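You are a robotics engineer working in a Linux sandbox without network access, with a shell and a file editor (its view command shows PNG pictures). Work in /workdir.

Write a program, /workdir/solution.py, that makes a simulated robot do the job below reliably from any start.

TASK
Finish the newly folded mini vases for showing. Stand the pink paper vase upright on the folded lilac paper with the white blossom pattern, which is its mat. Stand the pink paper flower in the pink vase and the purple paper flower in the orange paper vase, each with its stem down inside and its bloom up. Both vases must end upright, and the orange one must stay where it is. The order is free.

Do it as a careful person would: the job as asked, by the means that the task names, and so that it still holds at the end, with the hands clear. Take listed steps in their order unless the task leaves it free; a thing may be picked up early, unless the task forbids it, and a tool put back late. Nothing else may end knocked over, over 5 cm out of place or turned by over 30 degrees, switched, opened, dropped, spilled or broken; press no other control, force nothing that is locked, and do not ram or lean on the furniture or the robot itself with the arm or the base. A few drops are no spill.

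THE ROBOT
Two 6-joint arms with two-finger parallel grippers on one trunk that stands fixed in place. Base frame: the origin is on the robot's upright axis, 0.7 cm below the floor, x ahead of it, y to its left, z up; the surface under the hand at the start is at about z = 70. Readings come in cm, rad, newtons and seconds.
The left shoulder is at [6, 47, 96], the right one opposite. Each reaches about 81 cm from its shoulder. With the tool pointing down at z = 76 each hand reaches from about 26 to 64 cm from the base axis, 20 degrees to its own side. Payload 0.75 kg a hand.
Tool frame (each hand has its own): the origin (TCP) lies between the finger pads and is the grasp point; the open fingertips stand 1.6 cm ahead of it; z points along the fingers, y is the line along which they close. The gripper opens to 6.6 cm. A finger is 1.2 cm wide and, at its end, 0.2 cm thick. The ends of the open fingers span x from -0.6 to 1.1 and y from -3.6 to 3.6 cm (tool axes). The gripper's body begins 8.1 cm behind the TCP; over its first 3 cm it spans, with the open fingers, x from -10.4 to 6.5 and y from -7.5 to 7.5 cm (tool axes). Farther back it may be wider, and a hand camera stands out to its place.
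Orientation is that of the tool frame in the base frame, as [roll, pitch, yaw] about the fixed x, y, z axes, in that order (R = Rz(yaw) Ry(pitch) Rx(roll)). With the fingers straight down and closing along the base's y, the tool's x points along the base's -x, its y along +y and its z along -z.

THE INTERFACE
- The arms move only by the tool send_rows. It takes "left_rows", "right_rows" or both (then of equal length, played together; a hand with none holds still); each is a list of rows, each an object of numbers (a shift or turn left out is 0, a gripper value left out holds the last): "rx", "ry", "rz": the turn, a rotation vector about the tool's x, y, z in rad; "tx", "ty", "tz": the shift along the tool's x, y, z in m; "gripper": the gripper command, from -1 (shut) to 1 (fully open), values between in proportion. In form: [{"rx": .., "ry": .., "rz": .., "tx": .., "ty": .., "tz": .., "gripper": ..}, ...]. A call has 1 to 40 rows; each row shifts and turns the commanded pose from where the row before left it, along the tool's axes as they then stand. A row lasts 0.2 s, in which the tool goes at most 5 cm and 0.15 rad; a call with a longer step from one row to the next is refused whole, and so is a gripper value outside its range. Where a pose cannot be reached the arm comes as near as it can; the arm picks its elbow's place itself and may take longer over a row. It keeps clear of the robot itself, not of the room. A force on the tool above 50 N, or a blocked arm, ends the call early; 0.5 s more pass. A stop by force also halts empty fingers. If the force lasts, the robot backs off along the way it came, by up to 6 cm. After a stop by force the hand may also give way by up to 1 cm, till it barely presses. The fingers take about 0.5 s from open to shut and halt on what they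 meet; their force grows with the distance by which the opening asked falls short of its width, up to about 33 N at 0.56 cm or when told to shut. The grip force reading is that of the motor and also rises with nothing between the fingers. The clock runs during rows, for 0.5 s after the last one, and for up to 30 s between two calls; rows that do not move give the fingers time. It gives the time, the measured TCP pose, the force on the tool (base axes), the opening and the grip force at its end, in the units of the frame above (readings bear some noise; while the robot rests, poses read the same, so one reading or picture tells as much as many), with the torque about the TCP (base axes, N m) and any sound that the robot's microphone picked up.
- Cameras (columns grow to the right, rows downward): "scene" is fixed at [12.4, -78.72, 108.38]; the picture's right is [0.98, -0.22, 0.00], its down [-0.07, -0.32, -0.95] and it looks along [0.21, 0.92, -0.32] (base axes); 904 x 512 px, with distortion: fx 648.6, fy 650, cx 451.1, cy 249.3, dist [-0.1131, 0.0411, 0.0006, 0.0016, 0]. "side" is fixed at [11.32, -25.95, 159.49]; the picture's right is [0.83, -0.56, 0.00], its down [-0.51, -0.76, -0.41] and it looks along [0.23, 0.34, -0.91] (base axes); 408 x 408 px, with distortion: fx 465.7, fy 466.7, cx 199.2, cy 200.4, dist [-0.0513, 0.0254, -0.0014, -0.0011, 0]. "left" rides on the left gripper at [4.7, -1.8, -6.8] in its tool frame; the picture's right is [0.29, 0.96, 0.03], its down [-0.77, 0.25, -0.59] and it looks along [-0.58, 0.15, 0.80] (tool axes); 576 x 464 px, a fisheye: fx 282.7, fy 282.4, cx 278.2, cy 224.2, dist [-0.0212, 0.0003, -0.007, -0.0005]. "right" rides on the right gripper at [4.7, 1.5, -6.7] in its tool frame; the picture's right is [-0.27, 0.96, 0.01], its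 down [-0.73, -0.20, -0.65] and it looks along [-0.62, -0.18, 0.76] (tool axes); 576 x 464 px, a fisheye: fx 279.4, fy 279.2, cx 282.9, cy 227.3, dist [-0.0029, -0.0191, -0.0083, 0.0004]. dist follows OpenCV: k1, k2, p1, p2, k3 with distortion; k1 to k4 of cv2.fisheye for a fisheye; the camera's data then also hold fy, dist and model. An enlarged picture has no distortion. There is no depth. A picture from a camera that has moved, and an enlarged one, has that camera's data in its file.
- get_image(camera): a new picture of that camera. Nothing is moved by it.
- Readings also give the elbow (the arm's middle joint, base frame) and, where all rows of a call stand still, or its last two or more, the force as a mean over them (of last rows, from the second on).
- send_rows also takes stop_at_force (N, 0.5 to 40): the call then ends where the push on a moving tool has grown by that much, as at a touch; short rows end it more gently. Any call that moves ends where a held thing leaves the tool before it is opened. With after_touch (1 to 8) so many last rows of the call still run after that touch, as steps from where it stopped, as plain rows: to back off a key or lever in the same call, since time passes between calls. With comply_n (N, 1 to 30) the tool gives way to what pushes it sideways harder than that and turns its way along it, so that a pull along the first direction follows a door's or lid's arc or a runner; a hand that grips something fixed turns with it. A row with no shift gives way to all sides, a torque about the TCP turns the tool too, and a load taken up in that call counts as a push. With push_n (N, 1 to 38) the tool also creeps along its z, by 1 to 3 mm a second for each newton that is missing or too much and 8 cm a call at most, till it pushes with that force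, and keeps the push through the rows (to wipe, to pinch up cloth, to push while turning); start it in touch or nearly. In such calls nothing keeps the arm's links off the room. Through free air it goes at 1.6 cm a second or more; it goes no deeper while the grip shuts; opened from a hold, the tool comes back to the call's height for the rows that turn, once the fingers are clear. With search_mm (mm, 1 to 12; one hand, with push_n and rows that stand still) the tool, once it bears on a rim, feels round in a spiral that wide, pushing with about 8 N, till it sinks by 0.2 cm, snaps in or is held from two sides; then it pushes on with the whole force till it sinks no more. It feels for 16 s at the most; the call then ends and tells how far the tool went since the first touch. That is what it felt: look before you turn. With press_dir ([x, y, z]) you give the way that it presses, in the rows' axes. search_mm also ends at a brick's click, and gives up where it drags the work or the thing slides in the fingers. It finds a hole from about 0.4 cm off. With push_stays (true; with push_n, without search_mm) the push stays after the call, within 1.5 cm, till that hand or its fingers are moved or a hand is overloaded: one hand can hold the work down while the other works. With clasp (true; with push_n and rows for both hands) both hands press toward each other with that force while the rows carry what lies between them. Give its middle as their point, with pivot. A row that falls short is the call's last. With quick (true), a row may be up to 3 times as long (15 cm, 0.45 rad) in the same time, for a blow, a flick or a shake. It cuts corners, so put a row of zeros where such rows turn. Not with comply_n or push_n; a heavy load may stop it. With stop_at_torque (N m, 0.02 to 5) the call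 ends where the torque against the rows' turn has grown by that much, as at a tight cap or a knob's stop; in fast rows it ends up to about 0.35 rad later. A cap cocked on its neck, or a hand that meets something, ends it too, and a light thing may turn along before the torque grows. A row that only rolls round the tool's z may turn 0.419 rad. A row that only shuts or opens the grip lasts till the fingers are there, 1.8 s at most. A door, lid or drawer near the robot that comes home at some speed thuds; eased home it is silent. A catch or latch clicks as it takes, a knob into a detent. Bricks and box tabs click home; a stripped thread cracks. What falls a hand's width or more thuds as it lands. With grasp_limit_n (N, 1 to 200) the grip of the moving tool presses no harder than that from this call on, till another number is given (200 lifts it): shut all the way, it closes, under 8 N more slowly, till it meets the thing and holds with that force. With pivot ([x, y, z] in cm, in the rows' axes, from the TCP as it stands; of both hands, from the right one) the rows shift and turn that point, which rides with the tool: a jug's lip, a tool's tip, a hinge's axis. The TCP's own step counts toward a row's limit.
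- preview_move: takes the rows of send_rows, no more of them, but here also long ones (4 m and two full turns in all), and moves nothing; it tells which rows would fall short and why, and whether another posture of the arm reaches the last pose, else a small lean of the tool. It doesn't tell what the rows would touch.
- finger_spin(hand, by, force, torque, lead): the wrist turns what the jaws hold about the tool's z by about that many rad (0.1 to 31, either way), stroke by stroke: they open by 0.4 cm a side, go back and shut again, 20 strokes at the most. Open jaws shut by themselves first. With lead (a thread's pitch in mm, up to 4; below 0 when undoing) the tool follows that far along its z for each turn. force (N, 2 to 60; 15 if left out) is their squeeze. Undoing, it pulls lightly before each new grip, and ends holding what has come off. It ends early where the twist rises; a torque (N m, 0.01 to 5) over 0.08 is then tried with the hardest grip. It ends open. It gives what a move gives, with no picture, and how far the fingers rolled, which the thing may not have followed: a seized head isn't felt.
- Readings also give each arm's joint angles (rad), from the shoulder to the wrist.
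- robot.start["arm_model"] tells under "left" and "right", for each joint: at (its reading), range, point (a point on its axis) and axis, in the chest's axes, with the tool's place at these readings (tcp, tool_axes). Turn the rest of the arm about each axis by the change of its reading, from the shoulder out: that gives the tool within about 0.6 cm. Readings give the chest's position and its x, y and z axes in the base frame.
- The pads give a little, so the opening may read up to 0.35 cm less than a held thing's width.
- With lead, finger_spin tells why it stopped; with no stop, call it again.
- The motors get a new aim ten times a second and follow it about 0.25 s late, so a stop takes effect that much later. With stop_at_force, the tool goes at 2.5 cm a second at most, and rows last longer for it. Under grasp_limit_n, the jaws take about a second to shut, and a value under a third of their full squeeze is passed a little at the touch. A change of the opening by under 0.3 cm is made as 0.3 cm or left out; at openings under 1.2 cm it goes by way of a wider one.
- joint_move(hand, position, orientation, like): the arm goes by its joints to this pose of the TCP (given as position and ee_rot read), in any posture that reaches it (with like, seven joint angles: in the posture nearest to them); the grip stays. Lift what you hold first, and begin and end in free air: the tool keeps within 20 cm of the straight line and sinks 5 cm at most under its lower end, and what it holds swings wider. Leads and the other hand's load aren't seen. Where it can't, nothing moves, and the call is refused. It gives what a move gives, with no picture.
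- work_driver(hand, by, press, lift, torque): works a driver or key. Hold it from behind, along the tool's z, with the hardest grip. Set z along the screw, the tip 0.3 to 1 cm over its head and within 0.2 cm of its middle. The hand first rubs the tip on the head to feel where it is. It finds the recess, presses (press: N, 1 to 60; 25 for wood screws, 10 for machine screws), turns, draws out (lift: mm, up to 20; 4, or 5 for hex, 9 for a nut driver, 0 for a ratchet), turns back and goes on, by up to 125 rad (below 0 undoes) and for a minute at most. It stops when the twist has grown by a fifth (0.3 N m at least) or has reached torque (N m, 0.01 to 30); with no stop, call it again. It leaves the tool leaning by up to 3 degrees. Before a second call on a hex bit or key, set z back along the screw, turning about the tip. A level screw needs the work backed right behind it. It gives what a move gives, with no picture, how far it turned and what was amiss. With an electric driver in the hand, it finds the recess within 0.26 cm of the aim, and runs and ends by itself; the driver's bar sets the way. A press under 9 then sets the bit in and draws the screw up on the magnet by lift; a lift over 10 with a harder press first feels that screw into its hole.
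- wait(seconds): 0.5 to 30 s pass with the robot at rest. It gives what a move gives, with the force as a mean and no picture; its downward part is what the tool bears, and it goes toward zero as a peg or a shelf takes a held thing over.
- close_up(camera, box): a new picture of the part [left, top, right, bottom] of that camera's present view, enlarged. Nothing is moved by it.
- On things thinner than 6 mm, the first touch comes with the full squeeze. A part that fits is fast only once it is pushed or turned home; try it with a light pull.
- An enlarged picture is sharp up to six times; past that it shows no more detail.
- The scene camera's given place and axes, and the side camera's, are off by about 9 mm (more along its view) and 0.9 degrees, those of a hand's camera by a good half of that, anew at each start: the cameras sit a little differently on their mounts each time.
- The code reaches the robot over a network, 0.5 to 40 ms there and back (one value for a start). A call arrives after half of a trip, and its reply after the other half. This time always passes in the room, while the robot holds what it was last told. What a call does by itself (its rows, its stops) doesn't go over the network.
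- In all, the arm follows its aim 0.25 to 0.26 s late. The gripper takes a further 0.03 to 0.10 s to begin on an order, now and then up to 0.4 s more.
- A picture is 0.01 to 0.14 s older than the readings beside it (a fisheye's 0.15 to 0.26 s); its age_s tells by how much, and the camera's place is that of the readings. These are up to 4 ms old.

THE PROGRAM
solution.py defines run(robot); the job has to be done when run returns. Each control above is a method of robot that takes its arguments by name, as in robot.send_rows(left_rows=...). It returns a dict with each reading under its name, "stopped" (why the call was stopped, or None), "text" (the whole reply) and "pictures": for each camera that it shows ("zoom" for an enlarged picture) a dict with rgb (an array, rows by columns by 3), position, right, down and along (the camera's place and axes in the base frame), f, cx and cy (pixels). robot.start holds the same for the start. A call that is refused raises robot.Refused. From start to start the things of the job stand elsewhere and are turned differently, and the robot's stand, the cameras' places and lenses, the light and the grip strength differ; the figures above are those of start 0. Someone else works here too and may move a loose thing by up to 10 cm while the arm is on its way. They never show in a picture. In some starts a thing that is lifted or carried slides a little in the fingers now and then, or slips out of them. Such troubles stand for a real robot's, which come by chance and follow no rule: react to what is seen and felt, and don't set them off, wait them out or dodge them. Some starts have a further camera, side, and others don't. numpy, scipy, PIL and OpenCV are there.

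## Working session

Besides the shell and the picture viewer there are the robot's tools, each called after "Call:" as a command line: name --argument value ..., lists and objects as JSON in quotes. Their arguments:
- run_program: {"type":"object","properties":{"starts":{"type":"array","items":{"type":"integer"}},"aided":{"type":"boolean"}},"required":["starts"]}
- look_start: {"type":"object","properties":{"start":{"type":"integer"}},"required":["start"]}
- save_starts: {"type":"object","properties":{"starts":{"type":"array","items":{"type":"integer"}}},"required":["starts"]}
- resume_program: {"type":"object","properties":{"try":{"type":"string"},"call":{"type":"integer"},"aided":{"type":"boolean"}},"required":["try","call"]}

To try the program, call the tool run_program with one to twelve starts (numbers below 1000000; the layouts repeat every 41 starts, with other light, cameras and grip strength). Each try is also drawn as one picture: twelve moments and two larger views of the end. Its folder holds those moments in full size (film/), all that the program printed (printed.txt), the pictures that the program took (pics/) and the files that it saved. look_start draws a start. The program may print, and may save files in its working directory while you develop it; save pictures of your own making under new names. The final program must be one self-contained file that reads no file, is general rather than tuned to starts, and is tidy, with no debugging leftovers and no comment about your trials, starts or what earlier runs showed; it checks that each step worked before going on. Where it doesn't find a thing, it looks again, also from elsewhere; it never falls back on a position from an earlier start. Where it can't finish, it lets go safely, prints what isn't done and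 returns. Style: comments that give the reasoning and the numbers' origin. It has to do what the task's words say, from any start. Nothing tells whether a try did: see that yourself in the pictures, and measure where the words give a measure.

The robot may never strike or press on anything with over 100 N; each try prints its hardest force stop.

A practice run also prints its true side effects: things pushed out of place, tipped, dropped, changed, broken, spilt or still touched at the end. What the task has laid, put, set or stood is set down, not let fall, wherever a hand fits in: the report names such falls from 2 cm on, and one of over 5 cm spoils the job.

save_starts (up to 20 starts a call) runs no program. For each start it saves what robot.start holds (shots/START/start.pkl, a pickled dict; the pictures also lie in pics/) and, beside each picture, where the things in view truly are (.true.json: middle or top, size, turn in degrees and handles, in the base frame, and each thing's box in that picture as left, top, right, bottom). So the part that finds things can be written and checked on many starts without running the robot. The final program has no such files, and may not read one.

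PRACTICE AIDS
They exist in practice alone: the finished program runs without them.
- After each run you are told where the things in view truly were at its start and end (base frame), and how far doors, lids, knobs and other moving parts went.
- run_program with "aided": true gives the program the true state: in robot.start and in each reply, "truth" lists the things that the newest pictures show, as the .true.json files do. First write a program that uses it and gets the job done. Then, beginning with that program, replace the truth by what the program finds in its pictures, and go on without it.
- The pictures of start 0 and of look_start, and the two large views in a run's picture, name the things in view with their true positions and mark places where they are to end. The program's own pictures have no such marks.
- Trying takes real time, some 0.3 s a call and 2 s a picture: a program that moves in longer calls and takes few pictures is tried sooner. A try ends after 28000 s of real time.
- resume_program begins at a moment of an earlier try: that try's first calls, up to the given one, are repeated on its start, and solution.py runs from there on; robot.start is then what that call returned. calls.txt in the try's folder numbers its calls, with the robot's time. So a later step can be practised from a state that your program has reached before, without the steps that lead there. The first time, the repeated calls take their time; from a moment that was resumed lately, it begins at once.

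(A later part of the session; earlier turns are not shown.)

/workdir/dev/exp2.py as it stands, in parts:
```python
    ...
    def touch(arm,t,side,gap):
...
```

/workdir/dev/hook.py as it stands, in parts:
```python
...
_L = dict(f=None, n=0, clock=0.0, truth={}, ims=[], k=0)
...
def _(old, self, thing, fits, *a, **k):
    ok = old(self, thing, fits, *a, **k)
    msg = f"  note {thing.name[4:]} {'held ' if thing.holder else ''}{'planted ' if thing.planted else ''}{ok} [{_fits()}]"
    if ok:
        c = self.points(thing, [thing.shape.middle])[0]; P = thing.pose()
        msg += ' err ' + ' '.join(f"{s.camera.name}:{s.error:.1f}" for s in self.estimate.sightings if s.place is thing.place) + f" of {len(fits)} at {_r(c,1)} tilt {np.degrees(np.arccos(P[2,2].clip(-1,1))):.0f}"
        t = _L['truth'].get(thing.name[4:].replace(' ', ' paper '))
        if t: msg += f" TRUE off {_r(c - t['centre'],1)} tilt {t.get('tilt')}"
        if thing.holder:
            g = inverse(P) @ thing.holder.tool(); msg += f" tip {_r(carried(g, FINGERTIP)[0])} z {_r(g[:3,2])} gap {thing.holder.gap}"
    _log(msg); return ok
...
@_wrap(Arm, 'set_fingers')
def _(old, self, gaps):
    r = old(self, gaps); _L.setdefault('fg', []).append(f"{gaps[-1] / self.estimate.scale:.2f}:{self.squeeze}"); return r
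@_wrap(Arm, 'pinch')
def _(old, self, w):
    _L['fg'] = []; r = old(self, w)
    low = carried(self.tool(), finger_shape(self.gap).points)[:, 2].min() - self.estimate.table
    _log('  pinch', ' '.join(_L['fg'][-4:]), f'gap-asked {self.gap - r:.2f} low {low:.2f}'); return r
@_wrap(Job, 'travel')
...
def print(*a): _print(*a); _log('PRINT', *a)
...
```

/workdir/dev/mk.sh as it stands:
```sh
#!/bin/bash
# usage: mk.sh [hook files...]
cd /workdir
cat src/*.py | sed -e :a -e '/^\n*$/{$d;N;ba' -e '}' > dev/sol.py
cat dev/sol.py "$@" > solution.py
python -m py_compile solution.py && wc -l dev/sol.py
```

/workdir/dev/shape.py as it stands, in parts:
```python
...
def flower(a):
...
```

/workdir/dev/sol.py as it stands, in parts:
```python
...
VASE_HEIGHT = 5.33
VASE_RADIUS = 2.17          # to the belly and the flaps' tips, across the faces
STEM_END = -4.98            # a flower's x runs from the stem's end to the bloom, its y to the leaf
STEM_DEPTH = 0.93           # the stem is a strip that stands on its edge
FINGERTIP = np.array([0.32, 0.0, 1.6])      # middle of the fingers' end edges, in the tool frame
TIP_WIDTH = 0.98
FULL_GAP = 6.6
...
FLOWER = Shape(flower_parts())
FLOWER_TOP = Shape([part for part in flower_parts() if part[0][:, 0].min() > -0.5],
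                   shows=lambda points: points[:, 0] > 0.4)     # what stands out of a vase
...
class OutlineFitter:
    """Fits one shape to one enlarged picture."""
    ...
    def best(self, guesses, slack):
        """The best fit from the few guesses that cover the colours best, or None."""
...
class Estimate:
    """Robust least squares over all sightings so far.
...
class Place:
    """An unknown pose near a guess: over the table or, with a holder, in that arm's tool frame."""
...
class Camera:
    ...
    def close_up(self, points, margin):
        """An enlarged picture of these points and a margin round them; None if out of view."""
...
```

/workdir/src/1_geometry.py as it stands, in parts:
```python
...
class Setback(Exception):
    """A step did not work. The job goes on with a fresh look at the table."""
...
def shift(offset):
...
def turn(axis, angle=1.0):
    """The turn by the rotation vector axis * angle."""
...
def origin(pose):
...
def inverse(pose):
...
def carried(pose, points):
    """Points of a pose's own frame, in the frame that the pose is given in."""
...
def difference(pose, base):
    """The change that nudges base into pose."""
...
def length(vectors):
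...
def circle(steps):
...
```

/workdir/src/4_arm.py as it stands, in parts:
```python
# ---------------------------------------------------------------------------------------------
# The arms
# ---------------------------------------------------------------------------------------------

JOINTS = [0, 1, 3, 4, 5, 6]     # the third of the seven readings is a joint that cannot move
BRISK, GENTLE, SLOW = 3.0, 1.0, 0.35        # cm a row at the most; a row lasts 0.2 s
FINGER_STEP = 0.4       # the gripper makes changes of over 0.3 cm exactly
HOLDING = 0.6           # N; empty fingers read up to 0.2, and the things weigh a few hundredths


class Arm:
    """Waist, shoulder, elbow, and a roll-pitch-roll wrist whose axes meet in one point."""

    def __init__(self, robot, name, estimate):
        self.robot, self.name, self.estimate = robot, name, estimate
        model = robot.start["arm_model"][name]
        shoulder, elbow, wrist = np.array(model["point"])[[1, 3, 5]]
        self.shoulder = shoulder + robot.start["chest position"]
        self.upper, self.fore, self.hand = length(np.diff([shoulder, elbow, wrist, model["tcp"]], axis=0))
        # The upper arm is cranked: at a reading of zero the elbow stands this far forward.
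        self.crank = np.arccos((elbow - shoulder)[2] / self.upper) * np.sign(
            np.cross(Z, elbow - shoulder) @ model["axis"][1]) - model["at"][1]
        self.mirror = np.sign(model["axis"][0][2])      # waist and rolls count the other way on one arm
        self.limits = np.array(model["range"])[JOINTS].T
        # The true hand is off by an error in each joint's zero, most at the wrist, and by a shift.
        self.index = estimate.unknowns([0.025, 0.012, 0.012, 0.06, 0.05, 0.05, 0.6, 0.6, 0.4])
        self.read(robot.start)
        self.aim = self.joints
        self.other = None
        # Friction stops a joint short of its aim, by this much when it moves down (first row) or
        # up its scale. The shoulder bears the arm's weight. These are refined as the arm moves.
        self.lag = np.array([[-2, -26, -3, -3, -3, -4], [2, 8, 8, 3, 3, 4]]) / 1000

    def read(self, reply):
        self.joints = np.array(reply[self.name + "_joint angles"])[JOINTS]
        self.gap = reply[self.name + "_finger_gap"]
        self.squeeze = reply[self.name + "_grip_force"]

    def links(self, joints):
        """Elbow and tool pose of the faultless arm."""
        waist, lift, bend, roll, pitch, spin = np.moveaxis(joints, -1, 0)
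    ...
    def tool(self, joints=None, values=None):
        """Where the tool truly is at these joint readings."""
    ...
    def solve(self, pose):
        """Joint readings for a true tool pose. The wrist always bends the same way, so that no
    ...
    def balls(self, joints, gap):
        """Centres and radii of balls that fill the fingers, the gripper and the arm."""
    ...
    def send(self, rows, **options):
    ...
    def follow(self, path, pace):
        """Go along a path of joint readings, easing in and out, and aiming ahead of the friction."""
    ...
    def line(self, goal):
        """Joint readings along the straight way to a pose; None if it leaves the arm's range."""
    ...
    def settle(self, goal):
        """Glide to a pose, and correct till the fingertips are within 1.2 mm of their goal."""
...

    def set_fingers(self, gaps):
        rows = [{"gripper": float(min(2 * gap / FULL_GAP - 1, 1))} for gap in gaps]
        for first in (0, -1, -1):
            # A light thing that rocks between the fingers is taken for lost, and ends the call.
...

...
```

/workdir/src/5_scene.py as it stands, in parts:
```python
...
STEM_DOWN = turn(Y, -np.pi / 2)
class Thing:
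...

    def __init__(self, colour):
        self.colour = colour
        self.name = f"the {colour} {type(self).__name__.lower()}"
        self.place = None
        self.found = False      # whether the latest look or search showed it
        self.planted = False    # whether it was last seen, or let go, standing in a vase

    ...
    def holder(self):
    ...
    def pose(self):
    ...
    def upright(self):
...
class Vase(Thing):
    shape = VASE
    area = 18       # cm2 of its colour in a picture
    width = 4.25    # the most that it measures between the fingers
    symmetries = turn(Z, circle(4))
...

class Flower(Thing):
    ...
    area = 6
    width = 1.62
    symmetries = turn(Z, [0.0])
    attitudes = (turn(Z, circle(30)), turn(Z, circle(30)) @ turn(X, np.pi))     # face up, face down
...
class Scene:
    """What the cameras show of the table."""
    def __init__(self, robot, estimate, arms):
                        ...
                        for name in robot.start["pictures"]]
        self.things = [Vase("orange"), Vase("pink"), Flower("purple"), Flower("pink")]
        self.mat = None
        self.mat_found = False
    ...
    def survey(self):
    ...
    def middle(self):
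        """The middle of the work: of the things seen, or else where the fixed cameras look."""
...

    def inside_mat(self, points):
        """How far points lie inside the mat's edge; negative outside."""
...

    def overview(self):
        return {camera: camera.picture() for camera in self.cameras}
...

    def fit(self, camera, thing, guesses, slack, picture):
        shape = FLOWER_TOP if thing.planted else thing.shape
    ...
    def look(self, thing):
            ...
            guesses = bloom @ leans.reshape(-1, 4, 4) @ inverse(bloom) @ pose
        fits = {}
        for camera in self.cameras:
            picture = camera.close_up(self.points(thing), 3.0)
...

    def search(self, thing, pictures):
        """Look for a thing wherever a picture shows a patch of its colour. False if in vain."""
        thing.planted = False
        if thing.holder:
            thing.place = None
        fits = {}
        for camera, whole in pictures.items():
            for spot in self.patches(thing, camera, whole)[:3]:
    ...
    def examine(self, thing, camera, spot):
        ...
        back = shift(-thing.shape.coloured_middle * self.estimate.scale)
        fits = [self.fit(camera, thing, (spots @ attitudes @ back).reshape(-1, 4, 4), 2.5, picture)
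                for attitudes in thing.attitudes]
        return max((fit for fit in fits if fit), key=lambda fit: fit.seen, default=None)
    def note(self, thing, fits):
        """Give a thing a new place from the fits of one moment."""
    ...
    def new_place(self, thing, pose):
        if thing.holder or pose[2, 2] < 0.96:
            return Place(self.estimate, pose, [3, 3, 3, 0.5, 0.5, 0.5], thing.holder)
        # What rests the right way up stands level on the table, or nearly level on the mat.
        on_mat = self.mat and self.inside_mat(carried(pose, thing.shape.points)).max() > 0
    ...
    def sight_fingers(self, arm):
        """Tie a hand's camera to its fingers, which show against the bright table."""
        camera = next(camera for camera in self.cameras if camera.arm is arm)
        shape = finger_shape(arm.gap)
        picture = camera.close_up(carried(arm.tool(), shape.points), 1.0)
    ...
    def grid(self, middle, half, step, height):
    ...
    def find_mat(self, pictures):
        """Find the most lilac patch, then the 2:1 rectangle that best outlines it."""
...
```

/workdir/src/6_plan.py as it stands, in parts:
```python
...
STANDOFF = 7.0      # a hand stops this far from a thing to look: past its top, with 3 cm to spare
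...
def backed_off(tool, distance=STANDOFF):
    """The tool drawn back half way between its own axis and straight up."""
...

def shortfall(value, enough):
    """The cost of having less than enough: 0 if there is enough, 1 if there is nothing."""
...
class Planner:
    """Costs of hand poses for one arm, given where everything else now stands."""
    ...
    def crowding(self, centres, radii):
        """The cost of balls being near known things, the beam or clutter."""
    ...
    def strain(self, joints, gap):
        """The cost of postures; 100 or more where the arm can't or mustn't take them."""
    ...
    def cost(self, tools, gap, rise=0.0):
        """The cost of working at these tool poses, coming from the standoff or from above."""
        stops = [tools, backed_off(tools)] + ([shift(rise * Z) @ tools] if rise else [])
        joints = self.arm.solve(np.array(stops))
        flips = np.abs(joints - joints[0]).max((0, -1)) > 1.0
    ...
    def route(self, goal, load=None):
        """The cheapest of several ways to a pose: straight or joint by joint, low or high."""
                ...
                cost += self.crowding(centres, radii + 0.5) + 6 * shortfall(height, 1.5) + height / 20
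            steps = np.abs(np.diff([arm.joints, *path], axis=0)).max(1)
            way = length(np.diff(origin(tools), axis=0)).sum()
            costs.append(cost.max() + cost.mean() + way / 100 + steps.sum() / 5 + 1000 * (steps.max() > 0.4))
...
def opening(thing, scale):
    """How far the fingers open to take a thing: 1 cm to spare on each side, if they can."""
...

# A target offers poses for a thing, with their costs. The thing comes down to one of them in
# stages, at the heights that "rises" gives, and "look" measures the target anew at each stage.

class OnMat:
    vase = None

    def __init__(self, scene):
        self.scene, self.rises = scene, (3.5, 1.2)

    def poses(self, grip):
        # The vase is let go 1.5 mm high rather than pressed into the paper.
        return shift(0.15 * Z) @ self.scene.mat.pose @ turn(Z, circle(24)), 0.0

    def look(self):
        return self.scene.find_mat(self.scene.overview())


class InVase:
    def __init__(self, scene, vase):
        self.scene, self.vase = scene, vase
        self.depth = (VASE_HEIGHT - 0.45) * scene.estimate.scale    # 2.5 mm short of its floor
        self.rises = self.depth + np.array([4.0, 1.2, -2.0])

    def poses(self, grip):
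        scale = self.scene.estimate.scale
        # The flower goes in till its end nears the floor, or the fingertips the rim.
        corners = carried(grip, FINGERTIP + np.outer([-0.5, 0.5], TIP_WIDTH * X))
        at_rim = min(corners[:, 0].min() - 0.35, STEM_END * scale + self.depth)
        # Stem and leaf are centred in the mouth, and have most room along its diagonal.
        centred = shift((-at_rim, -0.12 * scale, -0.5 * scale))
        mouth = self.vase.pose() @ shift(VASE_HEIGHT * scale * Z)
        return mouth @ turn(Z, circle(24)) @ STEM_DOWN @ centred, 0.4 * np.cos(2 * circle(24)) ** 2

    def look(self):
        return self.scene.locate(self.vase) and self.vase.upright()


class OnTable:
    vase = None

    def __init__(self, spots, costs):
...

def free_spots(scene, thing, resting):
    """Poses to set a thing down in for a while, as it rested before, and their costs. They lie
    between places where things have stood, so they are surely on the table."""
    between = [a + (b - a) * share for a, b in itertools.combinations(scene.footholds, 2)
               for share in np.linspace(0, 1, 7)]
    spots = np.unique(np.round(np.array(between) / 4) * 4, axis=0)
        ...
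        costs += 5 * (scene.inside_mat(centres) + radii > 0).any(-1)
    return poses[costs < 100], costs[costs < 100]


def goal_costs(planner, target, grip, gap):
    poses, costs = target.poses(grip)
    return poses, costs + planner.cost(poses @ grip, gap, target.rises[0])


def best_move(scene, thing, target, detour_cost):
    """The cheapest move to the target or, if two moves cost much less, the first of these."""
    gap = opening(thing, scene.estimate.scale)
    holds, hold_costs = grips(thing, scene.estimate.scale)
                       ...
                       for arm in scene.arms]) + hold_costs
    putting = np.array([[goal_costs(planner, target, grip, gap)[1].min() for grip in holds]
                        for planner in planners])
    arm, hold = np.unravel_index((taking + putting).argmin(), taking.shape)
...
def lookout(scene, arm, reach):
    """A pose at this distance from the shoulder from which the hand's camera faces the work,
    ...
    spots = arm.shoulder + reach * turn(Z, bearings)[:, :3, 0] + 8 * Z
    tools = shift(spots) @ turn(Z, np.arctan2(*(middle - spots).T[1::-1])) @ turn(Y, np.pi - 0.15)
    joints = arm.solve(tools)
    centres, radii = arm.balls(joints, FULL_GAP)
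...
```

```bash
cd /workdir
python - <<'EOF'
p='/workdir/src/4_arm.py'; s=open(p).read()
i=s.index('    def set_fingers(')
s=s[:i]+'''    def set_fingers(self, gap):
        # A light thing that rocks between the fingers is taken for lost, which only ends the call.
        with contextlib.suppress(Setback):
            self.send([{"gripper": float(min(2 * gap / FULL_GAP - 1, 1))}])
        if abs(self.gap - gap) > 0.08:      # now and then the gripper begins 0.4 s late
            self.read(self.robot.wait(seconds=0.5))

    def open_to(self, gap):
        """Set the opening; a small first step lets go without a flick."""
        for step in (min(self.gap + FINGER_STEP, gap), gap, gap):
            if abs(step - self.gap) > 0.3:
                self.set_fingers(step)

    def pinch(self, widest):
        """Close till a light squeeze is felt. False if there is nothing of about this width.

        The paper dents under a few newtons, less than the robot's own force limit lets pass at
        the touch. So the gap is set by position: in coarse steps down to the widest that the
        thing can be, then 1 mm tighter each time, coming from a wider gap to make so small a step.
        """
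        coarse = np.arange(widest, self.gap - 0.35, FINGER_STEP)[::-1]
        for gap in (*coarse, *widest - 0.1 * np.arange(1, 8)):
            if self.gap < gap + 0.3:
                self.set_fingers(gap + 0.1 + FINGER_STEP)
            if self.gap > gap + 0.27:       # else the fingers drag on something
                self.set_fingers(gap)
            if self.squeeze > HOLDING:
                return True
        return False


'''
s=s.replace('''FINGER_STEP = 0.4       # the gripper makes changes of over 0.3 cm exactly
HOLDING = 0.6           # N; empty fingers read up to 0.2, and the things weigh a few hundredths
''','''FINGER_STEP = 0.4       # the gripper makes no changes of under 0.3 cm
TOUCHING, HOLDING = 0.35, 0.9       # N; empty fingers read up to 0.3, a thing weighs some 0.02
''')
open(p,'w').write(s)

p='/workdir/src/5_scene.py'; s=open(p).read()
s=s.replace('''    def __init__(self, colour):
        self.colour = colour
''','''    def __init__(self, colour, vase=None):
        self.colour, self.vase = colour, vase       # a flower belongs in a vase
''')
s=s.replace("whether it was last seen, or let go, standing in a vase","whether it was last seen standing in its vase")
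s=s.replace('''        self.things = [Vase("orange"), Vase("pink"), Flower("purple"), Flower("pink")]
''','''        orange, pink = Vase("orange"), Vase("pink")
        self.things = [orange, pink, Flower("pink", pink), Flower("purple", orange)]
''')
i=s.index('    def fit(self, camera'); j=s.index('    def search(')
s=s[:i]+'''    def fit(self, camera, picture, shape, colour, guesses):
        fitter = OutlineFitter(picture, shape, colour, self.estimate.scale)
        return fitter.best(inverse(camera.pose()) @ guesses, 2.5)

    def measure(self, thing, shape, guesses):
        """Fit a shape near the guesses with every camera, and note the place. False if in vain."""
        points = carried(guesses, shape.points * self.estimate.scale).reshape(-1, 3)
        fits = {}
        for camera in self.cameras:
            picture = camera.close_up(points, 3.0 if len(guesses) == 1 else 1.5)
            fit = picture and self.fit(camera, picture, shape, thing.colour, guesses)
            if fit and fit.seen > 0.3 and fit.match > 0.6:
                fits[camera] = fit
        return self.note(thing, fits)

    def look(self, thing):
        """Measure a thing anew near its last place."""
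        guesses = thing.pose()[None]
        if thing.holder:        # it may have swung about the line between the fingertips
            tips = thing.holder.tool() @ shift(FINGERTIP)
            guesses = tips @ turn(Y, np.linspace(-0.9, 0.9, 13)) @ inverse(tips) @ guesses
        return self.measure(thing, thing.shape, guesses)

    def look_in_vase(self, flower):
        """Measure a flower that has settled against its vase's rim, leaning and turned any way."""
        if not (flower.vase.place and flower.vase.upright()):
            return False
        bloom = FLOWER.coloured_middle * self.estimate.scale
        leans = turn([(0, 0, 0), Y, -Y, Z, -Z], 0.3)[:, None] @ turn(X, circle(12))
        return self.measure(flower, FLOWER_TOP, (
            flower.vase.pose() @ shift((bloom[0] - STEM_END * self.estimate.scale) * Z)
            @ STEM_DOWN @ leans.reshape(-1, 4, 4) @ shift(-bloom)))

    def locate(self, thing, pictures=None):
        """Find a thing that no hand holds: where it was, in its vase, or anywhere else."""
        if thing.place and not thing.planted and self.look(thing):
            return True
        thing.planted = bool(thing.place and thing.vase and self.look_in_vase(thing))
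        return thing.planted or self.search(thing, pictures or self.overview())

'''+s[j:]
s=s.replace('''        thing.planted = False
        if thing.holder:
            thing.place = None
        fits = {}
        for camera, whole''','''        fits = {}
        for camera, whole''')
s=s.replace('''        fits = [self.fit(camera, thing, (spots @ attitudes @ back).reshape(-1, 4, 4), 2.5, picture)
                for attitudes in thing.attitudes]''','''        fits = [self.fit(camera, picture, thing.shape, thing.colour,
                         (spots @ attitudes @ back).reshape(-1, 4, 4)) for attitudes in thing.attitudes]''')
s=s.replace('''        if thing.holder or pose[2, 2] < 0.96:
            return Place(self.estimate, pose, [3, 3, 3, 0.5, 0.5, 0.5], thing.holder)
''','''        if thing.holder:        # it can slide and swing along the fingers' faces, hardly across
            return Place(self.estimate, thing.pose(), [0.6, 0.25, 0.6, 0.2, 0.4, 0.2], thing.holder)
        if pose[2, 2] < 0.96:
            return Place(self.estimate, pose, [3, 3, 3, 0.5, 0.5, 0.5])
''')
s=s.replace('''    def inside_mat(self, points):''','''    def height(self, thing):
        """Of a thing's lowest point over the table."""
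        return self.points(thing)[:, 2].min() - self.estimate.table

    def inside_mat(self, points):''')
s=s.replace("    width = 1.62\n","    width = 1.66\n").replace("width = 4.25 ","width = 4.3  ")
open(p,'w').write(s)

p='/workdir/src/6_plan.py'; s=open(p).read()
s=s.replace('''def shortfall(''','''def withdrawn(tool):
    """The tool drawn back along its own axis, which frees the fingers from a thing's sides."""
    return tool @ shift(-STANDOFF * Z)


def shortfall(''')
s=s.replace('''        """The cost of working at these tool poses, coming from the standoff or from above."""
        stops = [tools, backed_off(tools)] + ([shift(rise * Z) @ tools] if rise else [])
''','''        """The cost of taking a thing at these tool poses or, from a rise, of setting it down."""
        stops = [tools] + ([shift(rise * Z) @ tools, withdrawn(tools)] if rise else [backed_off(tools)])
''')
s=s.replace('''            steps = np.abs(np.diff([arm.joints, *path], axis=0)).max(1)
''','''            # A hand that is too near to something already may leave, in the way's first third.
            cost[:13] -= np.logical_and.accumulate(cost[:13] >= 100) * np.minimum(cost[:13] // 100, 3) * 100
            steps = np.abs(np.diff([arm.joints, *path], axis=0)).max(1)
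''')
i=s.index('# A target offers'); j=s.index('def free_spots(')
s=s[:i]+'''# A target offers poses for a thing, with their costs. The thing comes down to one of them in
# stages, at the heights that "rises" gives, and "look" measures the target anew at each stage.

class OnMat:
    vase, play = None, 1.0      # play: how far beside its goal a thing may start to come down

    def __init__(self, scene):
        self.scene = scene

    def poses(self, grip):
        """In the mat's middle if that can be; 1.5 mm high rather than pressed into the paper."""
        along, angles = (grid.ravel() for grid in np.meshgrid([0, -0.2, 0.2], circle(24)))
        spots = np.outer(along * self.scene.mat.length, X) + 0.15 * Z
        return self.scene.mat.pose @ shift(spots) @ turn(Z, angles), 10 * np.abs(along)

    def rises(self, grip):
        return 2.5, 1.0

    def look(self):
        return self.scene.find_mat(self.scene.overview())


class InVase:
    play = 0.25

    def __init__(self, scene, vase):
        self.scene, self.vase = scene, vase

    def at_rim(self, grip):
        """The flower's x at the rim, once the fingertips are 3 mm from it or the end from the floor."""
        corners = carried(grip, FINGERTIP + np.outer([-0.5, 0.5], TIP_WIDTH * X))
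        return min(*corners[:, 0], (STEM_END + VASE_HEIGHT - 0.2) * self.scene.estimate.scale) - 0.3

    def poses(self, grip):
        """Stem and leaf are centred in the mouth; they have most room square to its sides."""
        scale = self.scene.estimate.scale
        centred = shift((-self.at_rim(grip), -0.05 * scale, -0.5 * scale))
        mouth = self.vase.pose() @ shift(VASE_HEIGHT * scale * Z)
        return mouth @ turn(Z, circle(24)) @ STEM_DOWN @ centred, 0.3 * np.sin(2 * circle(24)) ** 2

    def rises(self, grip):
        """With the stem's end well over the rim, just over it, and inside."""
        depth = self.at_rim(grip) - STEM_END * self.scene.estimate.scale
        return depth + 3.5, depth + 1.0, depth / 2

    def look(self):
        return self.scene.locate(self.vase) and self.vase.upright()


class OnTable:
    vase, play = None, 1.0

    def __init__(self, spots, costs):
        self.spots, self.costs = spots, costs

    def poses(self, grip):
        return self.spots, self.costs

    def rises(self, grip):
        return (2.5,)

    def look(self):
        return True


'''+s[j:]
s=s.replace('''    between = [a + (b - a) * share for a, b in itertools.combinations(scene.footholds, 2)
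''','''    between = [a + (b - a) * share for a, b in itertools.product(scene.footholds, repeat=2)
''')
s=s.replace('''    return poses[costs < 100], costs[costs < 100]
''','''    free = costs <= max(costs.min(), 99)
    return poses[free], costs[free]
''')
s=s.replace('''def goal_costs(planner, target, grip, gap):
    poses, costs = target.poses(grip)
    return poses, costs + planner.cost(poses @ grip, gap, target.rises[0])
''','''def goal_costs(planner, thing, target, grip):
    scale = planner.scene.estimate.scale
    poses, costs = target.poses(grip)
    costs = costs + planner.crowding(carried(poses, thing.balls[:, :3] * scale), thing.balls[:, 3] * scale)
    return poses, costs + planner.cost(poses @ grip, FULL_GAP, target.rises(grip)[0])
''')
s=s.replace('''def best_move(scene, thing, target, detour_cost):
    """The cheapest move to the target or, if two moves cost much less, the first of these."""
''','''def best_move(scene, thing, target, earlier):
    """The cheapest move to the target or, if two moves cost much less, the first of these.

    Each earlier move of this thing makes a further detour dearer, and its own grip too, so that
    the job doesn't go round in circles.
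    """
    detour_cost = 3.0 * (len(earlier) + 1)
''')
s=s.replace('''    putting = np.array([[goal_costs(planner, target, grip, gap)[1].min() for grip in holds]
''','''    for move in earlier:
        same = length(difference(holds, move.grip)) < 0.05
        taking[scene.arms.index(move.arm), same] += 1.5
    putting = np.array([[goal_costs(planner, thing, target, grip)[1].min() for grip in holds]
''')
s=s.replace('''    tools = shift(spots) @ turn(Z, np.arctan2(*(middle - spots).T[1::-1])) @ turn(Y, np.pi - 0.15)
''','''    # The camera is toed in, to look through between the fingers.
    along = scene.camera_of(arm).mount[:3, 2]
    headings = np.arctan2(*(middle - spots).T[1::-1]) - np.arctan2(along[1], -along[0])
    tools = shift(spots) @ turn(Z, headings) @ turn(Y, np.pi - 0.3)
''')
open(p,'w').write(s)
p='/workdir/src/5_scene.py'; s=open(p).read()
s=s.replace('''        camera = next(camera for camera in self.cameras if camera.arm is arm)
''','''        camera = self.camera_of(arm)
''').replace('''    def overview(self):''','''    def camera_of(self, arm):
        return next(camera for camera in self.cameras if camera.arm is arm)

    def overview(self):''')
open(p,'w').write(s)

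open('/workdir/src/7_job.py','w').write('''# ---------------------------------------------------------------------------------------------
# The job
# ---------------------------------------------------------------------------------------------

TRIES = 7       # rounds for each of the three steps
VANTAGES = (24, 33, 42)     # distances of the lookouts from the shoulders


def apart(pose, other):
    """How far a thing has moved, with its turn counted at 5 cm from its middle."""
    return length(difference(pose, other) * (1, 1, 1, 5, 5, 5))


def persist(action, *arguments):
    """Repeat a harmless short move that a stop has cut off."""
    for _ in range(3):
        with contextlib.suppress(Setback):
            return action(*arguments)


class Job:
    def __init__(self, robot):
        self.estimate = Estimate()
        self.arms = [Arm(robot, name, self.estimate) for name in ("left", "right")]
        self.arms[0].other, self.arms[1].other = self.arms[::-1]
        self.scene = Scene(robot, self.estimate, self.arms)
        # The pink vase comes first, while it is still empty and steady.
        self.steps = self.scene.things[1:]
        self.moves = {thing: [] for thing in self.steps}

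    def work(self):
        """Look at the whole table and do the next thing that is due, till nothing is."""
        tries, doubts = dict.fromkeys(self.steps, 0), 0
        while True:
            self.stand_back(VANTAGES[doubts % len(VANTAGES)])
            self.scene.survey()
            thing = next((t for t in self.steps if not self.done(t) and tries[t] < TRIES), None)
            if not thing:
                return
            tries[thing] += 1
            if not (thing.found and (thing.vase.found if thing.vase else self.scene.mat_found)):
                print(f"Looking again for {thing.name} and its place.")
                doubts += 1
                continue
            try:
                self.advance(thing)
            except Setback as setback:
                print(f"Setback: {setback}.")

    def done(self, thing):
        scene, scale = self.scene, self.estimate.scale
        if not thing.found:
            return False
        if not thing.vase:      # its foot, 1.65 to each side, is to be on the mat
            return scene.mat and thing.upright() and scene.inside_mat(origin(thing.pose()))[0] > 1.65 * scale
        if not (thing.planted and thing.vase.found and thing.vase.upright()):
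            return False
        ends = scene.points(thing, [(STEM_END, 0, STEM_DEPTH / 2), FLOWER.coloured_middle])
        end, bloom = carried(inverse(thing.vase.pose()), ends) / scale
        return length(end[:2]) < VASE_RADIUS + 0.7 and end[2] < VASE_HEIGHT / 2 < VASE_HEIGHT < bloom[2]

    def report(self):
        undone = [f"{thing.name} is not seen standing "
                  + (f"in {thing.vase.name}" if thing.vase else "on its mat")
                  for thing in self.steps if not self.done(thing)]
        print("Not done: " + "; ".join(undone) + "." if undone else "Both vases are ready for showing.")

    def advance(self, thing):
        """Move a thing to its place, or at least to a handier one."""
        scene = self.scene
        if thing.vase and (thing.planted or not thing.vase.upright()):
            raise Setback(f"{thing.name} cannot be stood in {thing.vase.name} as they are")
        target = InVase(scene, thing.vase) if thing.vase else OnMat(scene)
        move = best_move(scene, thing, target, self.moves[thing])
        self.moves[thing].append(move)
        resting = thing.pose()
        self.take(move.arm, thing, move.grip)
        # What cannot be brought there is put aside; what cannot be put aside is simply lowered.
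        for attempt in range(5):
            target = move.target if attempt < 3 else OnTable(*free_spots(scene, thing, resting))
            try:
                self.bring(thing, target)
                thing.planted = bool(target.vase)
                break
            except Setback as setback:
                print(f"Setback: {setback}.")
            if not thing.holder:
                break
        else:
            self.lower(thing)
        self.release(move.arm, thing)

    def travel(self, arm, goal, load=None):
        arm.follow(Planner(self.scene, arm).route(goal, load), BRISK * 0.7 if load else BRISK)

    def stand_back(self, reach):
        """Bring both hands to their lookouts; one may have to wait for the other to make room."""
        for arm in 2 * self.arms:
            goal = lookout(self.scene, arm, reach)
            if length(origin(goal) - origin(arm.tool())) > 6:
                with contextlib.suppress(Setback):
                    self.travel(arm, goal)

    def take(self, arm, thing, grip):
        scene, gap = self.scene, opening(thing, self.estimate.scale)
        arm.open_to(FULL_GAP)
        self.travel(arm, backed_off(thing.pose() @ grip))
        scene.sight_fingers(arm)
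        clear, higher = arm.tool(), 0.0
        try:
            for _ in range(3):
                arm.open_to(gap)
                for distance in (2.5, 0.0, 0.0):        # the last look is with the fingers in place
                    before = thing.pose()
                    if not scene.locate(thing) and distance or apart(thing.pose(), before) > 2:
                        raise Setback(f"{thing.name} is no longer where it was")
                    arm.settle(shift(higher * Z) @ backed_off(thing.pose() @ grip, distance))
                felt = arm.pinch(thing.width * self.estimate.scale)
                lying = thing.place
                if felt:
                    thing.place = Place(self.estimate, thing.pose(), [1] * 6, arm)
                else:
                    arm.open_to(gap)
                persist(arm.glide, shift(2.5 * Z) @ arm.tool())
                if felt and self.check_hold(thing) or thing.holder:
                    return
                thing.place = lying
                # Fingers that felt something yet lift nothing have dragged on the table;
                # those that felt nothing have passed over the leaf.
                higher += 0.15 if felt else -0.15
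            raise Setback(f"{thing.name} does not come up with the hand")
        except Setback:
            persist(arm.glide, clear)
            raise

    def check_hold(self, thing):
        """Measure how a thing sits in the hand. False if it isn't seen there; it has lost its
        holder then, unless it is still felt."""
        scene, arm = self.scene, thing.holder
        if scene.look(thing):
            gaps = (length(scene.points(thing, thing.balls[:, :3]) - carried(arm.tool(), FINGERTIP))
                    - thing.balls[:, 3] * self.estimate.scale)
            if gaps.min() < 0.7 and (scene.height(thing) > 0.6 or arm.squeeze > TOUCHING):
                return True
        if thing.found or arm.squeeze < TOUCHING:
            thing.place = Place(self.estimate, thing.pose(), [1] * 6)
        return False

    def bring(self, thing, target):
        """Carry a held thing over the target and lower it in stages, ready to be let go."""
        arm = thing.holder
        grip = inverse(thing.pose()) @ arm.tool()
        poses, costs = goal_costs(Planner(self.scene, arm, [target.vase]), thing, target, grip)
        if costs.min() >= 100:
            raise Setback(f"{thing.name} cannot be brought there as it sits in the hand")
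        goal = poses[costs.argmin()]
        above = shift(target.rises(grip)[0] * Z) @ goal @ grip
        try:
            self.travel(arm, above, thing)
            self.descend(thing, target, goal)
        except Setback:
            if thing.holder and self.check_hold(thing) or thing.holder:
                persist(arm.glide, shift(max(above[2, 3] - arm.tool()[2, 3], 0) * Z) @ arm.tool())
            raise

    def descend(self, thing, target, goal):
        arm, stage = thing.holder, 0
        for _ in range(8):
            if not self.check_hold(thing):
                raise Setback(f"{thing.name} is not seen in the {arm.name} hand")
            in_view = target.look()
            grip = inverse(thing.pose()) @ arm.tool()
            poses, rises = target.poses(grip)[0], (*target.rises(grip), 0.0)
            if not in_view or apart(poses, goal).min() > 3:
                raise Setback(f"the place for {thing.name} is no longer where it was")
            goal = poses[apart(poses, goal).argmin()]
            # From the first stage to the second there is nothing in the way; below, it must be in line.
            if stage == 0 or length(difference(goal, thing.pose()) * (1, 1, 0, 4, 4, 0)) < target.play:
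                stage += 1
            arm.settle(shift(rises[stage] * Z) @ goal @ grip)
            if not rises[stage]:
                return
        raise Setback(f"{thing.name} does not come into line with its place")

    def lower(self, thing):
        """Lower a held thing straight down, as far as nothing is in the way."""
        scene, arm = self.scene, thing.holder
        drops = np.linspace(0, scene.height(thing) - 0.2, 30)[:, None] * Z
        centres = scene.points(thing, thing.balls[:, :3]) - drops[:, None]
        planner = Planner(scene, arm)
        costs = (planner.crowding(centres, thing.balls[:, 3] * self.estimate.scale)
                 + planner.strain(arm.solve(shift(-drops) @ arm.tool()), arm.gap))
        free = np.logical_and.accumulate(costs < 100).sum()
        if free:
            persist(arm.glide, shift(-drops[free - 1]) @ arm.tool())

    def release(self, arm, thing):
        thing.place = Place(self.estimate, thing.pose(), [1] * 6)
        arm.open_to(FULL_GAP)
        for goal in (withdrawn(arm.tool()), backed_off(arm.tool())):
            if arm.line(goal) is not None:
                return persist(arm.glide, goal)


def run(robot):
    job = Job(robot)
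    job.work()
    job.report()
''')
p='/workdir/dev/hook.py'; s=open(p).read()
s=s.replace('''def _(old, self, gaps):
    r = old(self, gaps); _L.setdefault('fg', []).append(f"{gaps[-1] / self.estimate.scale:.2f}:{self.squeeze}"); return r''','''def _(old, self, gap):
    g0 = self.gap; r = old(self, gap); _L['ask'] = gap
    if gap < g0 or self.squeeze > .3: _L.setdefault('fg', []).append(f"{'^' * (gap > g0)}{self.gap / self.estimate.scale:.2f}:{self.squeeze}")
    return r''').replace("f'gap-asked {self.gap - r:.2f} low {low:.2f}'","r, f\"d {self.gap - _L['ask']:.2f} low {low:.2f}\"").replace("'^' * (gap > g0)","'^' * int(gap > g0)")
s=s.replace("gap {thing.holder.gap}","F {thing.holder.squeeze}")
open(p,'w').write(s)
EOF
dev/mk.sh dev/hook.py
```

```text
1517 dev/sol.py
```

Call:
run_program --starts '[0,1,2,3]' --aided true

```text
start 0: the program ran to its end; ended at 489 s after 697 calls; force stops 0; side effects: pink vase tipped; pink vase lies mostly off the cloth; picture: runs/020_start0/film.png
truly, at the start (base frame, cm): pink paper vase middle [32.0, -13.2, 72.5], turned 102.0 degrees; lilac blossom paper middle [51.5, -9.5, 70.2], its own corners [[55.6, -3.0, 70.1], [54.0, -16.8, 70.1], [54.0, -16.8, 70.1], [55.6, -3.0, 70.1]], 51% lying open; purple paper flower middle [31.0, 1.0, 70.5], turned -175.0 degrees; orange paper vase top [41.1, 11.0, 70.2], turned 36.0 degrees; pink paper flower middle [39.9, -25.4, 70.5], turned 108.0 degrees; pink paper vase top [32.0, -13.2, 70.2], turned 102.0 degrees; bone folder middle [46.7, -35.9, 70.3], turned -18.0 degrees; orange paper vase middle [41.1, 11.0, 72.5], turned 36.0 degrees; wooden plaque middle [36.9, -43.1, 70.2], turned -69.0 degrees; eraser middle [45.1, -44.9, 70.6], turned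 -86.0 degrees; yellow paper cube figure middle [62.2, -27.6, 71.2], turned 104.0 degrees; cotton swab middle [58.3, 3.6, 73.3], turned -123.0 degrees; cotton swab middle [58.5, 3.5, 73.3], turned -4.0 degrees; black felt pen cap middle [57.1, -46.2, 70.6], turned -91.0 degrees; cotton swab middle [58.7, 2.9, 73.3], turned -31.0 degrees; cotton swab middle [59.0, 2.7, 73.7], turned -6.0 degrees
truly, at the end (base frame, cm): pink paper vase middle [39.3, -22.2, 71.9], turned -38.0 degrees; lilac blossom paper middle [54.1, -7.5, 70.2], its own corners [[59.4, -2.0, 70.1], [55.1, -15.2, 70.1], [55.1, -15.2, 70.1], [59.4, -2.0, 70.2]], 52% lying open; purple paper flower middle [41.6, 10.7, 74.7], turned -35.0 degrees; orange paper vase top [41.1, 11.0, 70.2], turned 36.0 degrees; pink paper flower middle [50.3, -6.8, 70.7], turned -173.0 degrees; pink paper vase top [40.7, -20.5, 72.0], turned -38.0 degrees; orange paper vase middle [41.1, 11.0, 72.5], turned 36.0 degrees
truly, parts that move: ink pad lid turns from 0 (shut) to 120 (open) degrees: -0 at the start, -0 to -0 on the way, -0 at the end
Setback: no hand can take the pink vase to its place.
Setback: no hand can take the pink vase to its place.
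Setback: no hand can take the pink vase to its place.
Setback: no hand can take the pink vase to its place.
Setback: no hand can take the pink vase to its place.
Setback: the pink flower cannot be stood in the pink vase as they are.
Setback: the pink flower cannot be stood in the pink vase as they are.
Setback: the pink flower cannot be stood in the pink vase as they are.
Setback: the pink flower cannot be stood in the pink vase as they are.
Setback: the pink flower cannot be stood in the pink vase as they are.
Setback: the pink flower cannot be stood in the pink vase as they are.
Not done: the pink vase is not seen standing on its mat; the pink flower is not seen standing in the pink vase.

start 1: the program ran to its end; ended at 1062 s after 1341 calls; force stops 0; side effects: orange vase tipped; pink vase broken; pink flower broken; orange vase was pushed out of place; blossom sheet was pushed out of place; picture: runs/020_start1/film.png
truly, at the start (base frame, cm): pink paper vase middle [32.7, -16.8, 74.6], turned -111.0 degrees; lilac blossom paper middle [55.5, -4.1, 72.1], its own corners [[59.3, 3.0, 72.0], [58.6, -11.5, 72.0], [58.6, -11.5, 72.0], [59.3, 3.0, 72.0]], 51% lying open; purple paper flower middle [32.8, 14.3, 72.5], turned -105.0 degrees; orange paper vase top [51.7, 11.2, 72.2], turned 7.0 degrees; pink paper flower middle [38.5, -29.8, 72.5], turned 81.0 degrees; pink paper vase top [32.7, -16.8, 72.2], turned -111.0 degrees; orange paper vase middle [51.7, 11.2, 74.6], turned 7.0 degrees; cotton swab middle [58.5, 8.0, 76.3], turned -22.0 degrees; cotton swab middle [58.0, 9.2, 75.9], turned -138.0 degrees; cotton swab middle [58.2, 8.3, 75.9], turned -47.0 degrees; cotton swab middle [58.2, 9.0, 75.9], turned -20.0 degrees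; cotton swab middle [58.4, 8.4, 75.9], turned -91.0 degrees; cotton swab middle [58.8, 8.7, 75.9], turned -104.0 degrees; cotton swab middle [58.9, 8.0, 75.8], turned -130.0 degrees; cotton swab middle [59.0, 8.5, 75.8], turned -59.0 degrees; cotton swab middle [59.1, 8.7, 75.5], turned -90.0 degrees
truly, at the end (base frame, cm): pink paper vase middle [62.7, -6.5, 74.7], turned -44.0 degrees; lilac blossom paper middle [59.7, -8.9, 72.1], its own corners [[65.3, -3.2, 72.0], [60.6, -16.9, 72.0], [60.6, -16.9, 72.0], [65.3, -3.2, 72.0]], 52% lying open; purple paper flower middle [48.9, 15.5, 73.2], turned 98.0 degrees; orange paper vase top [51.5, 10.7, 74.1], turned 29.0 degrees; pink paper flower middle [68.5, -9.8, 72.5], turned -53.0 degrees; pink paper vase top [62.6, -6.5, 72.2], turned -44.0 degrees; wooden plaque middle [43.4, -43.5, 72.2], turned -33.0 degrees; red origami paper middle [52.2, 40.6, 72.0], its own corners [[44.8, 47.7, 72.0], [45.1, 33.2, 72.3], [59.6, 33.5, 72.0], [59.3, 48.0, 72.3]], 100% lying open; orange paper vase middle [50.4, 12.8, 74.0], turned 29.0 degrees; bone folder middle [52.4, -30.7, 72.3], turned 129.0 degrees
truly, parts that move: ink pad lid turns from 0 (shut) to 120 (open) degrees: -0 at the start, -0 to -0 on the way, -0 at the end
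Setback: the pink flower is no longer where it was.
Setback: the pink flower is not seen in the right hand.
Setback: the pink flower is not seen in the right hand.
Setback: the pink vase does not come up with the hand.
Setback: the right arm did not get where it was sent.
Setback: the pink vase does not come up with the hand.
Setback: the pink vase does not come up with the hand.
Setback: the right arm did not get where it was sent.
Setback: no hand can take the pink flower to its place.
Setback: no hand can take the pink flower to its place.
Setback: no hand can take the pink flower to its place.
Setback: no hand can take the pink flower to its place.
Setback: no hand can take the pink flower to its place.
Setback: the purple flower cannot be stood in the orange vase as they are.
Setback: the purple flower cannot be stood in the orange vase as they are.
Setback: the purple flower cannot be stood in the orange vase as they are.
Setback: the purple flower cannot be stood in the orange vase as they are.
Setback: the purple flower cannot be stood in the orange vase as they are.
Setback: the purple flower cannot be stood in the orange vase as they are.
Not done: the pink vase is not seen standing on its mat; the pink flower is not seen standing in the pink vase; the purple flower is not seen standing in the orange vase.

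start 2: the program ran to its end; ended at 598 s after 748 calls; force stops 0; side effects: pink vase broken; pink flower broken; picture: runs/020_start2/film.png
truly, at the start (base frame, cm): pink paper vase middle [46.0, -8.8, 82.1], turned 65.0 degrees; lilac blossom paper middle [69.2, -15.7, 79.2], its own corners [[73.5, -8.1, 79.0], [72.4, -23.8, 79.0], [72.4, -23.8, 79.0], [73.5, -8.1, 79.0]], 51% lying open; purple paper flower middle [37.8, 3.7, 79.6], turned 51.0 degrees; orange paper vase top [52.1, 23.7, 79.2], turned -10.0 degrees; pink paper flower middle [50.0, -26.0, 79.6], turned -10.0 degrees; pink paper vase top [46.0, -8.8, 79.2], turned 65.0 degrees; orange paper vase middle [52.1, 23.7, 82.1], turned -10.0 degrees
truly, at the end (base frame, cm): pink paper vase middle [68.7, -18.5, 82.2], turned -21.0 degrees; lilac blossom paper middle [70.2, -17.8, 79.1], its own corners [[74.4, -10.2, 79.0], [73.5, -25.9, 79.0], [73.5, -25.9, 79.1], [74.4, -10.2, 79.1]], 52% lying open; purple paper flower middle [51.7, 23.4, 84.5], turned -150.0 degrees; orange paper vase top [52.3, 23.7, 79.2], turned -9.0 degrees; pink paper flower middle [51.5, -26.4, 79.6], turned -3.0 degrees; pink paper vase top [68.6, -18.5, 79.3], turned -21.0 degrees; wooden plaque middle [52.0, -60.9, 79.2], turned -79.0 degrees; orange paper vase middle [52.3, 23.7, 82.1], turned -9.0 degrees; eraser middle [66.2, -53.2, 79.6], turned -125.0 degrees; red origami paper middle [66.8, 32.9, 79.0], its own corners [[58.9, 40.7, 79.0], [58.9, 25.0, 79.3], [74.6, 25.0, 79.0], [74.6, 40.7, 79.3]], 100% lying open; bone folder middle [64.1, -47.5, 79.3], turned -152.0 degrees; wooden plaque middle [53.0, -79.0, 79.2], turned -58.0 degrees; ink pad lid middle [64.2, -74.7,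 80.7], turned to -0.0 degrees (shut 0.0, open 120.0); ink pad middle [64.6, -74.7, 79.7], turned -94.0 degrees; green origami paper middle [68.8, 54.2, 79.0], its own corners [[62.3, 63.2, 79.4], [59.8, 47.7, 79.0], [75.3, 45.3, 79.4], [77.8, 60.8, 79.0]], 100% lying open; black felt pen cap middle [77.4, -56.9, 79.6], turned -88.0 degrees
truly, parts that move: ink pad lid turns from 0 (shut) to 120 (open) degrees: -0 at the start, -0 to -0 on the way, -0 at the end
Setback: the pink vase does not come up with the hand.
Setback: the pink flower is no longer where it was.
Setback: the pink flower is no longer where it was.
Looking again for the pink flower and its place.
Looking again for the pink flower and its place.
Looking again for the pink flower and its place.
Looking again for the pink flower and its place.
Looking again for the pink flower and its place.
Not done: the pink flower is not seen standing in the pink vase.

start 3: the program ran to its end; ended at 665 s after 950 calls; force stops 0; side effects: orange vase tipped; pink flower broken; orange vase was pushed out of place; picture: runs/020_start3/film.png
truly, at the start (base frame, cm): pink paper vase middle [51.2, -7.6, 82.2], turned -139.0 degrees; lilac blossom paper middle [67.8, -11.9, 79.1], its own corners [[71.2, -3.8, 79.0], [71.9, -19.6, 79.0], [71.9, -19.6, 79.0], [71.2, -3.8, 79.0]], 51% lying open; purple paper flower middle [48.1, 17.4, 79.6], turned -159.0 degrees; orange paper vase top [53.5, -0.1, 79.2], turned -21.0 degrees; pink paper flower middle [56.9, -31.3, 79.6], turned -139.0 degrees; pink paper vase top [51.2, -7.6, 79.2], turned -139.0 degrees; orange paper vase middle [53.5, -0.1, 82.2], turned -21.0 degrees; bone folder middle [61.6, -45.8, 79.3], turned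 178.0 degrees
truly, at the end (base frame, cm): pink paper vase middle [66.0, -11.1, 82.7], turned 150.0 degrees; lilac blossom paper middle [67.7, -11.8, 79.2], its own corners [[71.6, -4.0, 79.0], [71.3, -19.8, 79.0], [71.3, -19.8, 79.0], [71.6, -4.0, 79.3]], 52% lying open; purple paper flower middle [60.2, 10.2, 80.1], turned 62.0 degrees; orange paper vase top [55.6, 1.7, 81.6], turned -27.0 degrees; pink paper flower middle [64.7, -9.9, 84.5], turned 127.0 degrees; pink paper vase top [67.1, -11.8, 80.0], turned 150.0 degrees; red origami paper middle [59.6, 36.3, 79.0], its own corners [[50.9, 43.3, 79.0], [52.7, 27.6, 79.3], [68.4, 29.4, 79.0], [66.6, 45.1, 79.3]], 100% lying open
truly, parts that move: ink pad lid turns from 0 (shut) to 120 (open) degrees: -0 at the start, -0 to -0 on the way, -0 at the end
Setback: no hand can take the pink vase to its place.
Setback: no hand can take the pink vase to its place.
Setback: no hand can take the pink vase to its place.
Setback: no hand can take the pink vase to its place.
Setback: no hand can take the pink vase to its place.
Setback: no hand can take the pink vase to its place.
Looking again for the pink flower and its place.
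Looking again for the pink flower and its place.
Looking again for the pink flower and its place.
Looking again for the pink flower and its place.
Looking again for the pink flower and its place.
Looking again for the pink flower and its place.
Setback: the purple flower cannot be stood in the orange vase as they are.
Setback: the purple flower cannot be stood in the orange vase as they are.
Setback: the purple flower cannot be stood in the orange vase as they are.
Setback: the purple flower cannot be stood in the orange vase as they are.
Setback: the purple flower cannot be stood in the orange vase as they are.
Setback: the purple flower cannot be stood in the orange vase as they are.
Not done: the pink vase is not seen standing on its mat; the pink flower is not seen standing in the pink vase; the purple flower is not seen standing in the orange vase.
```

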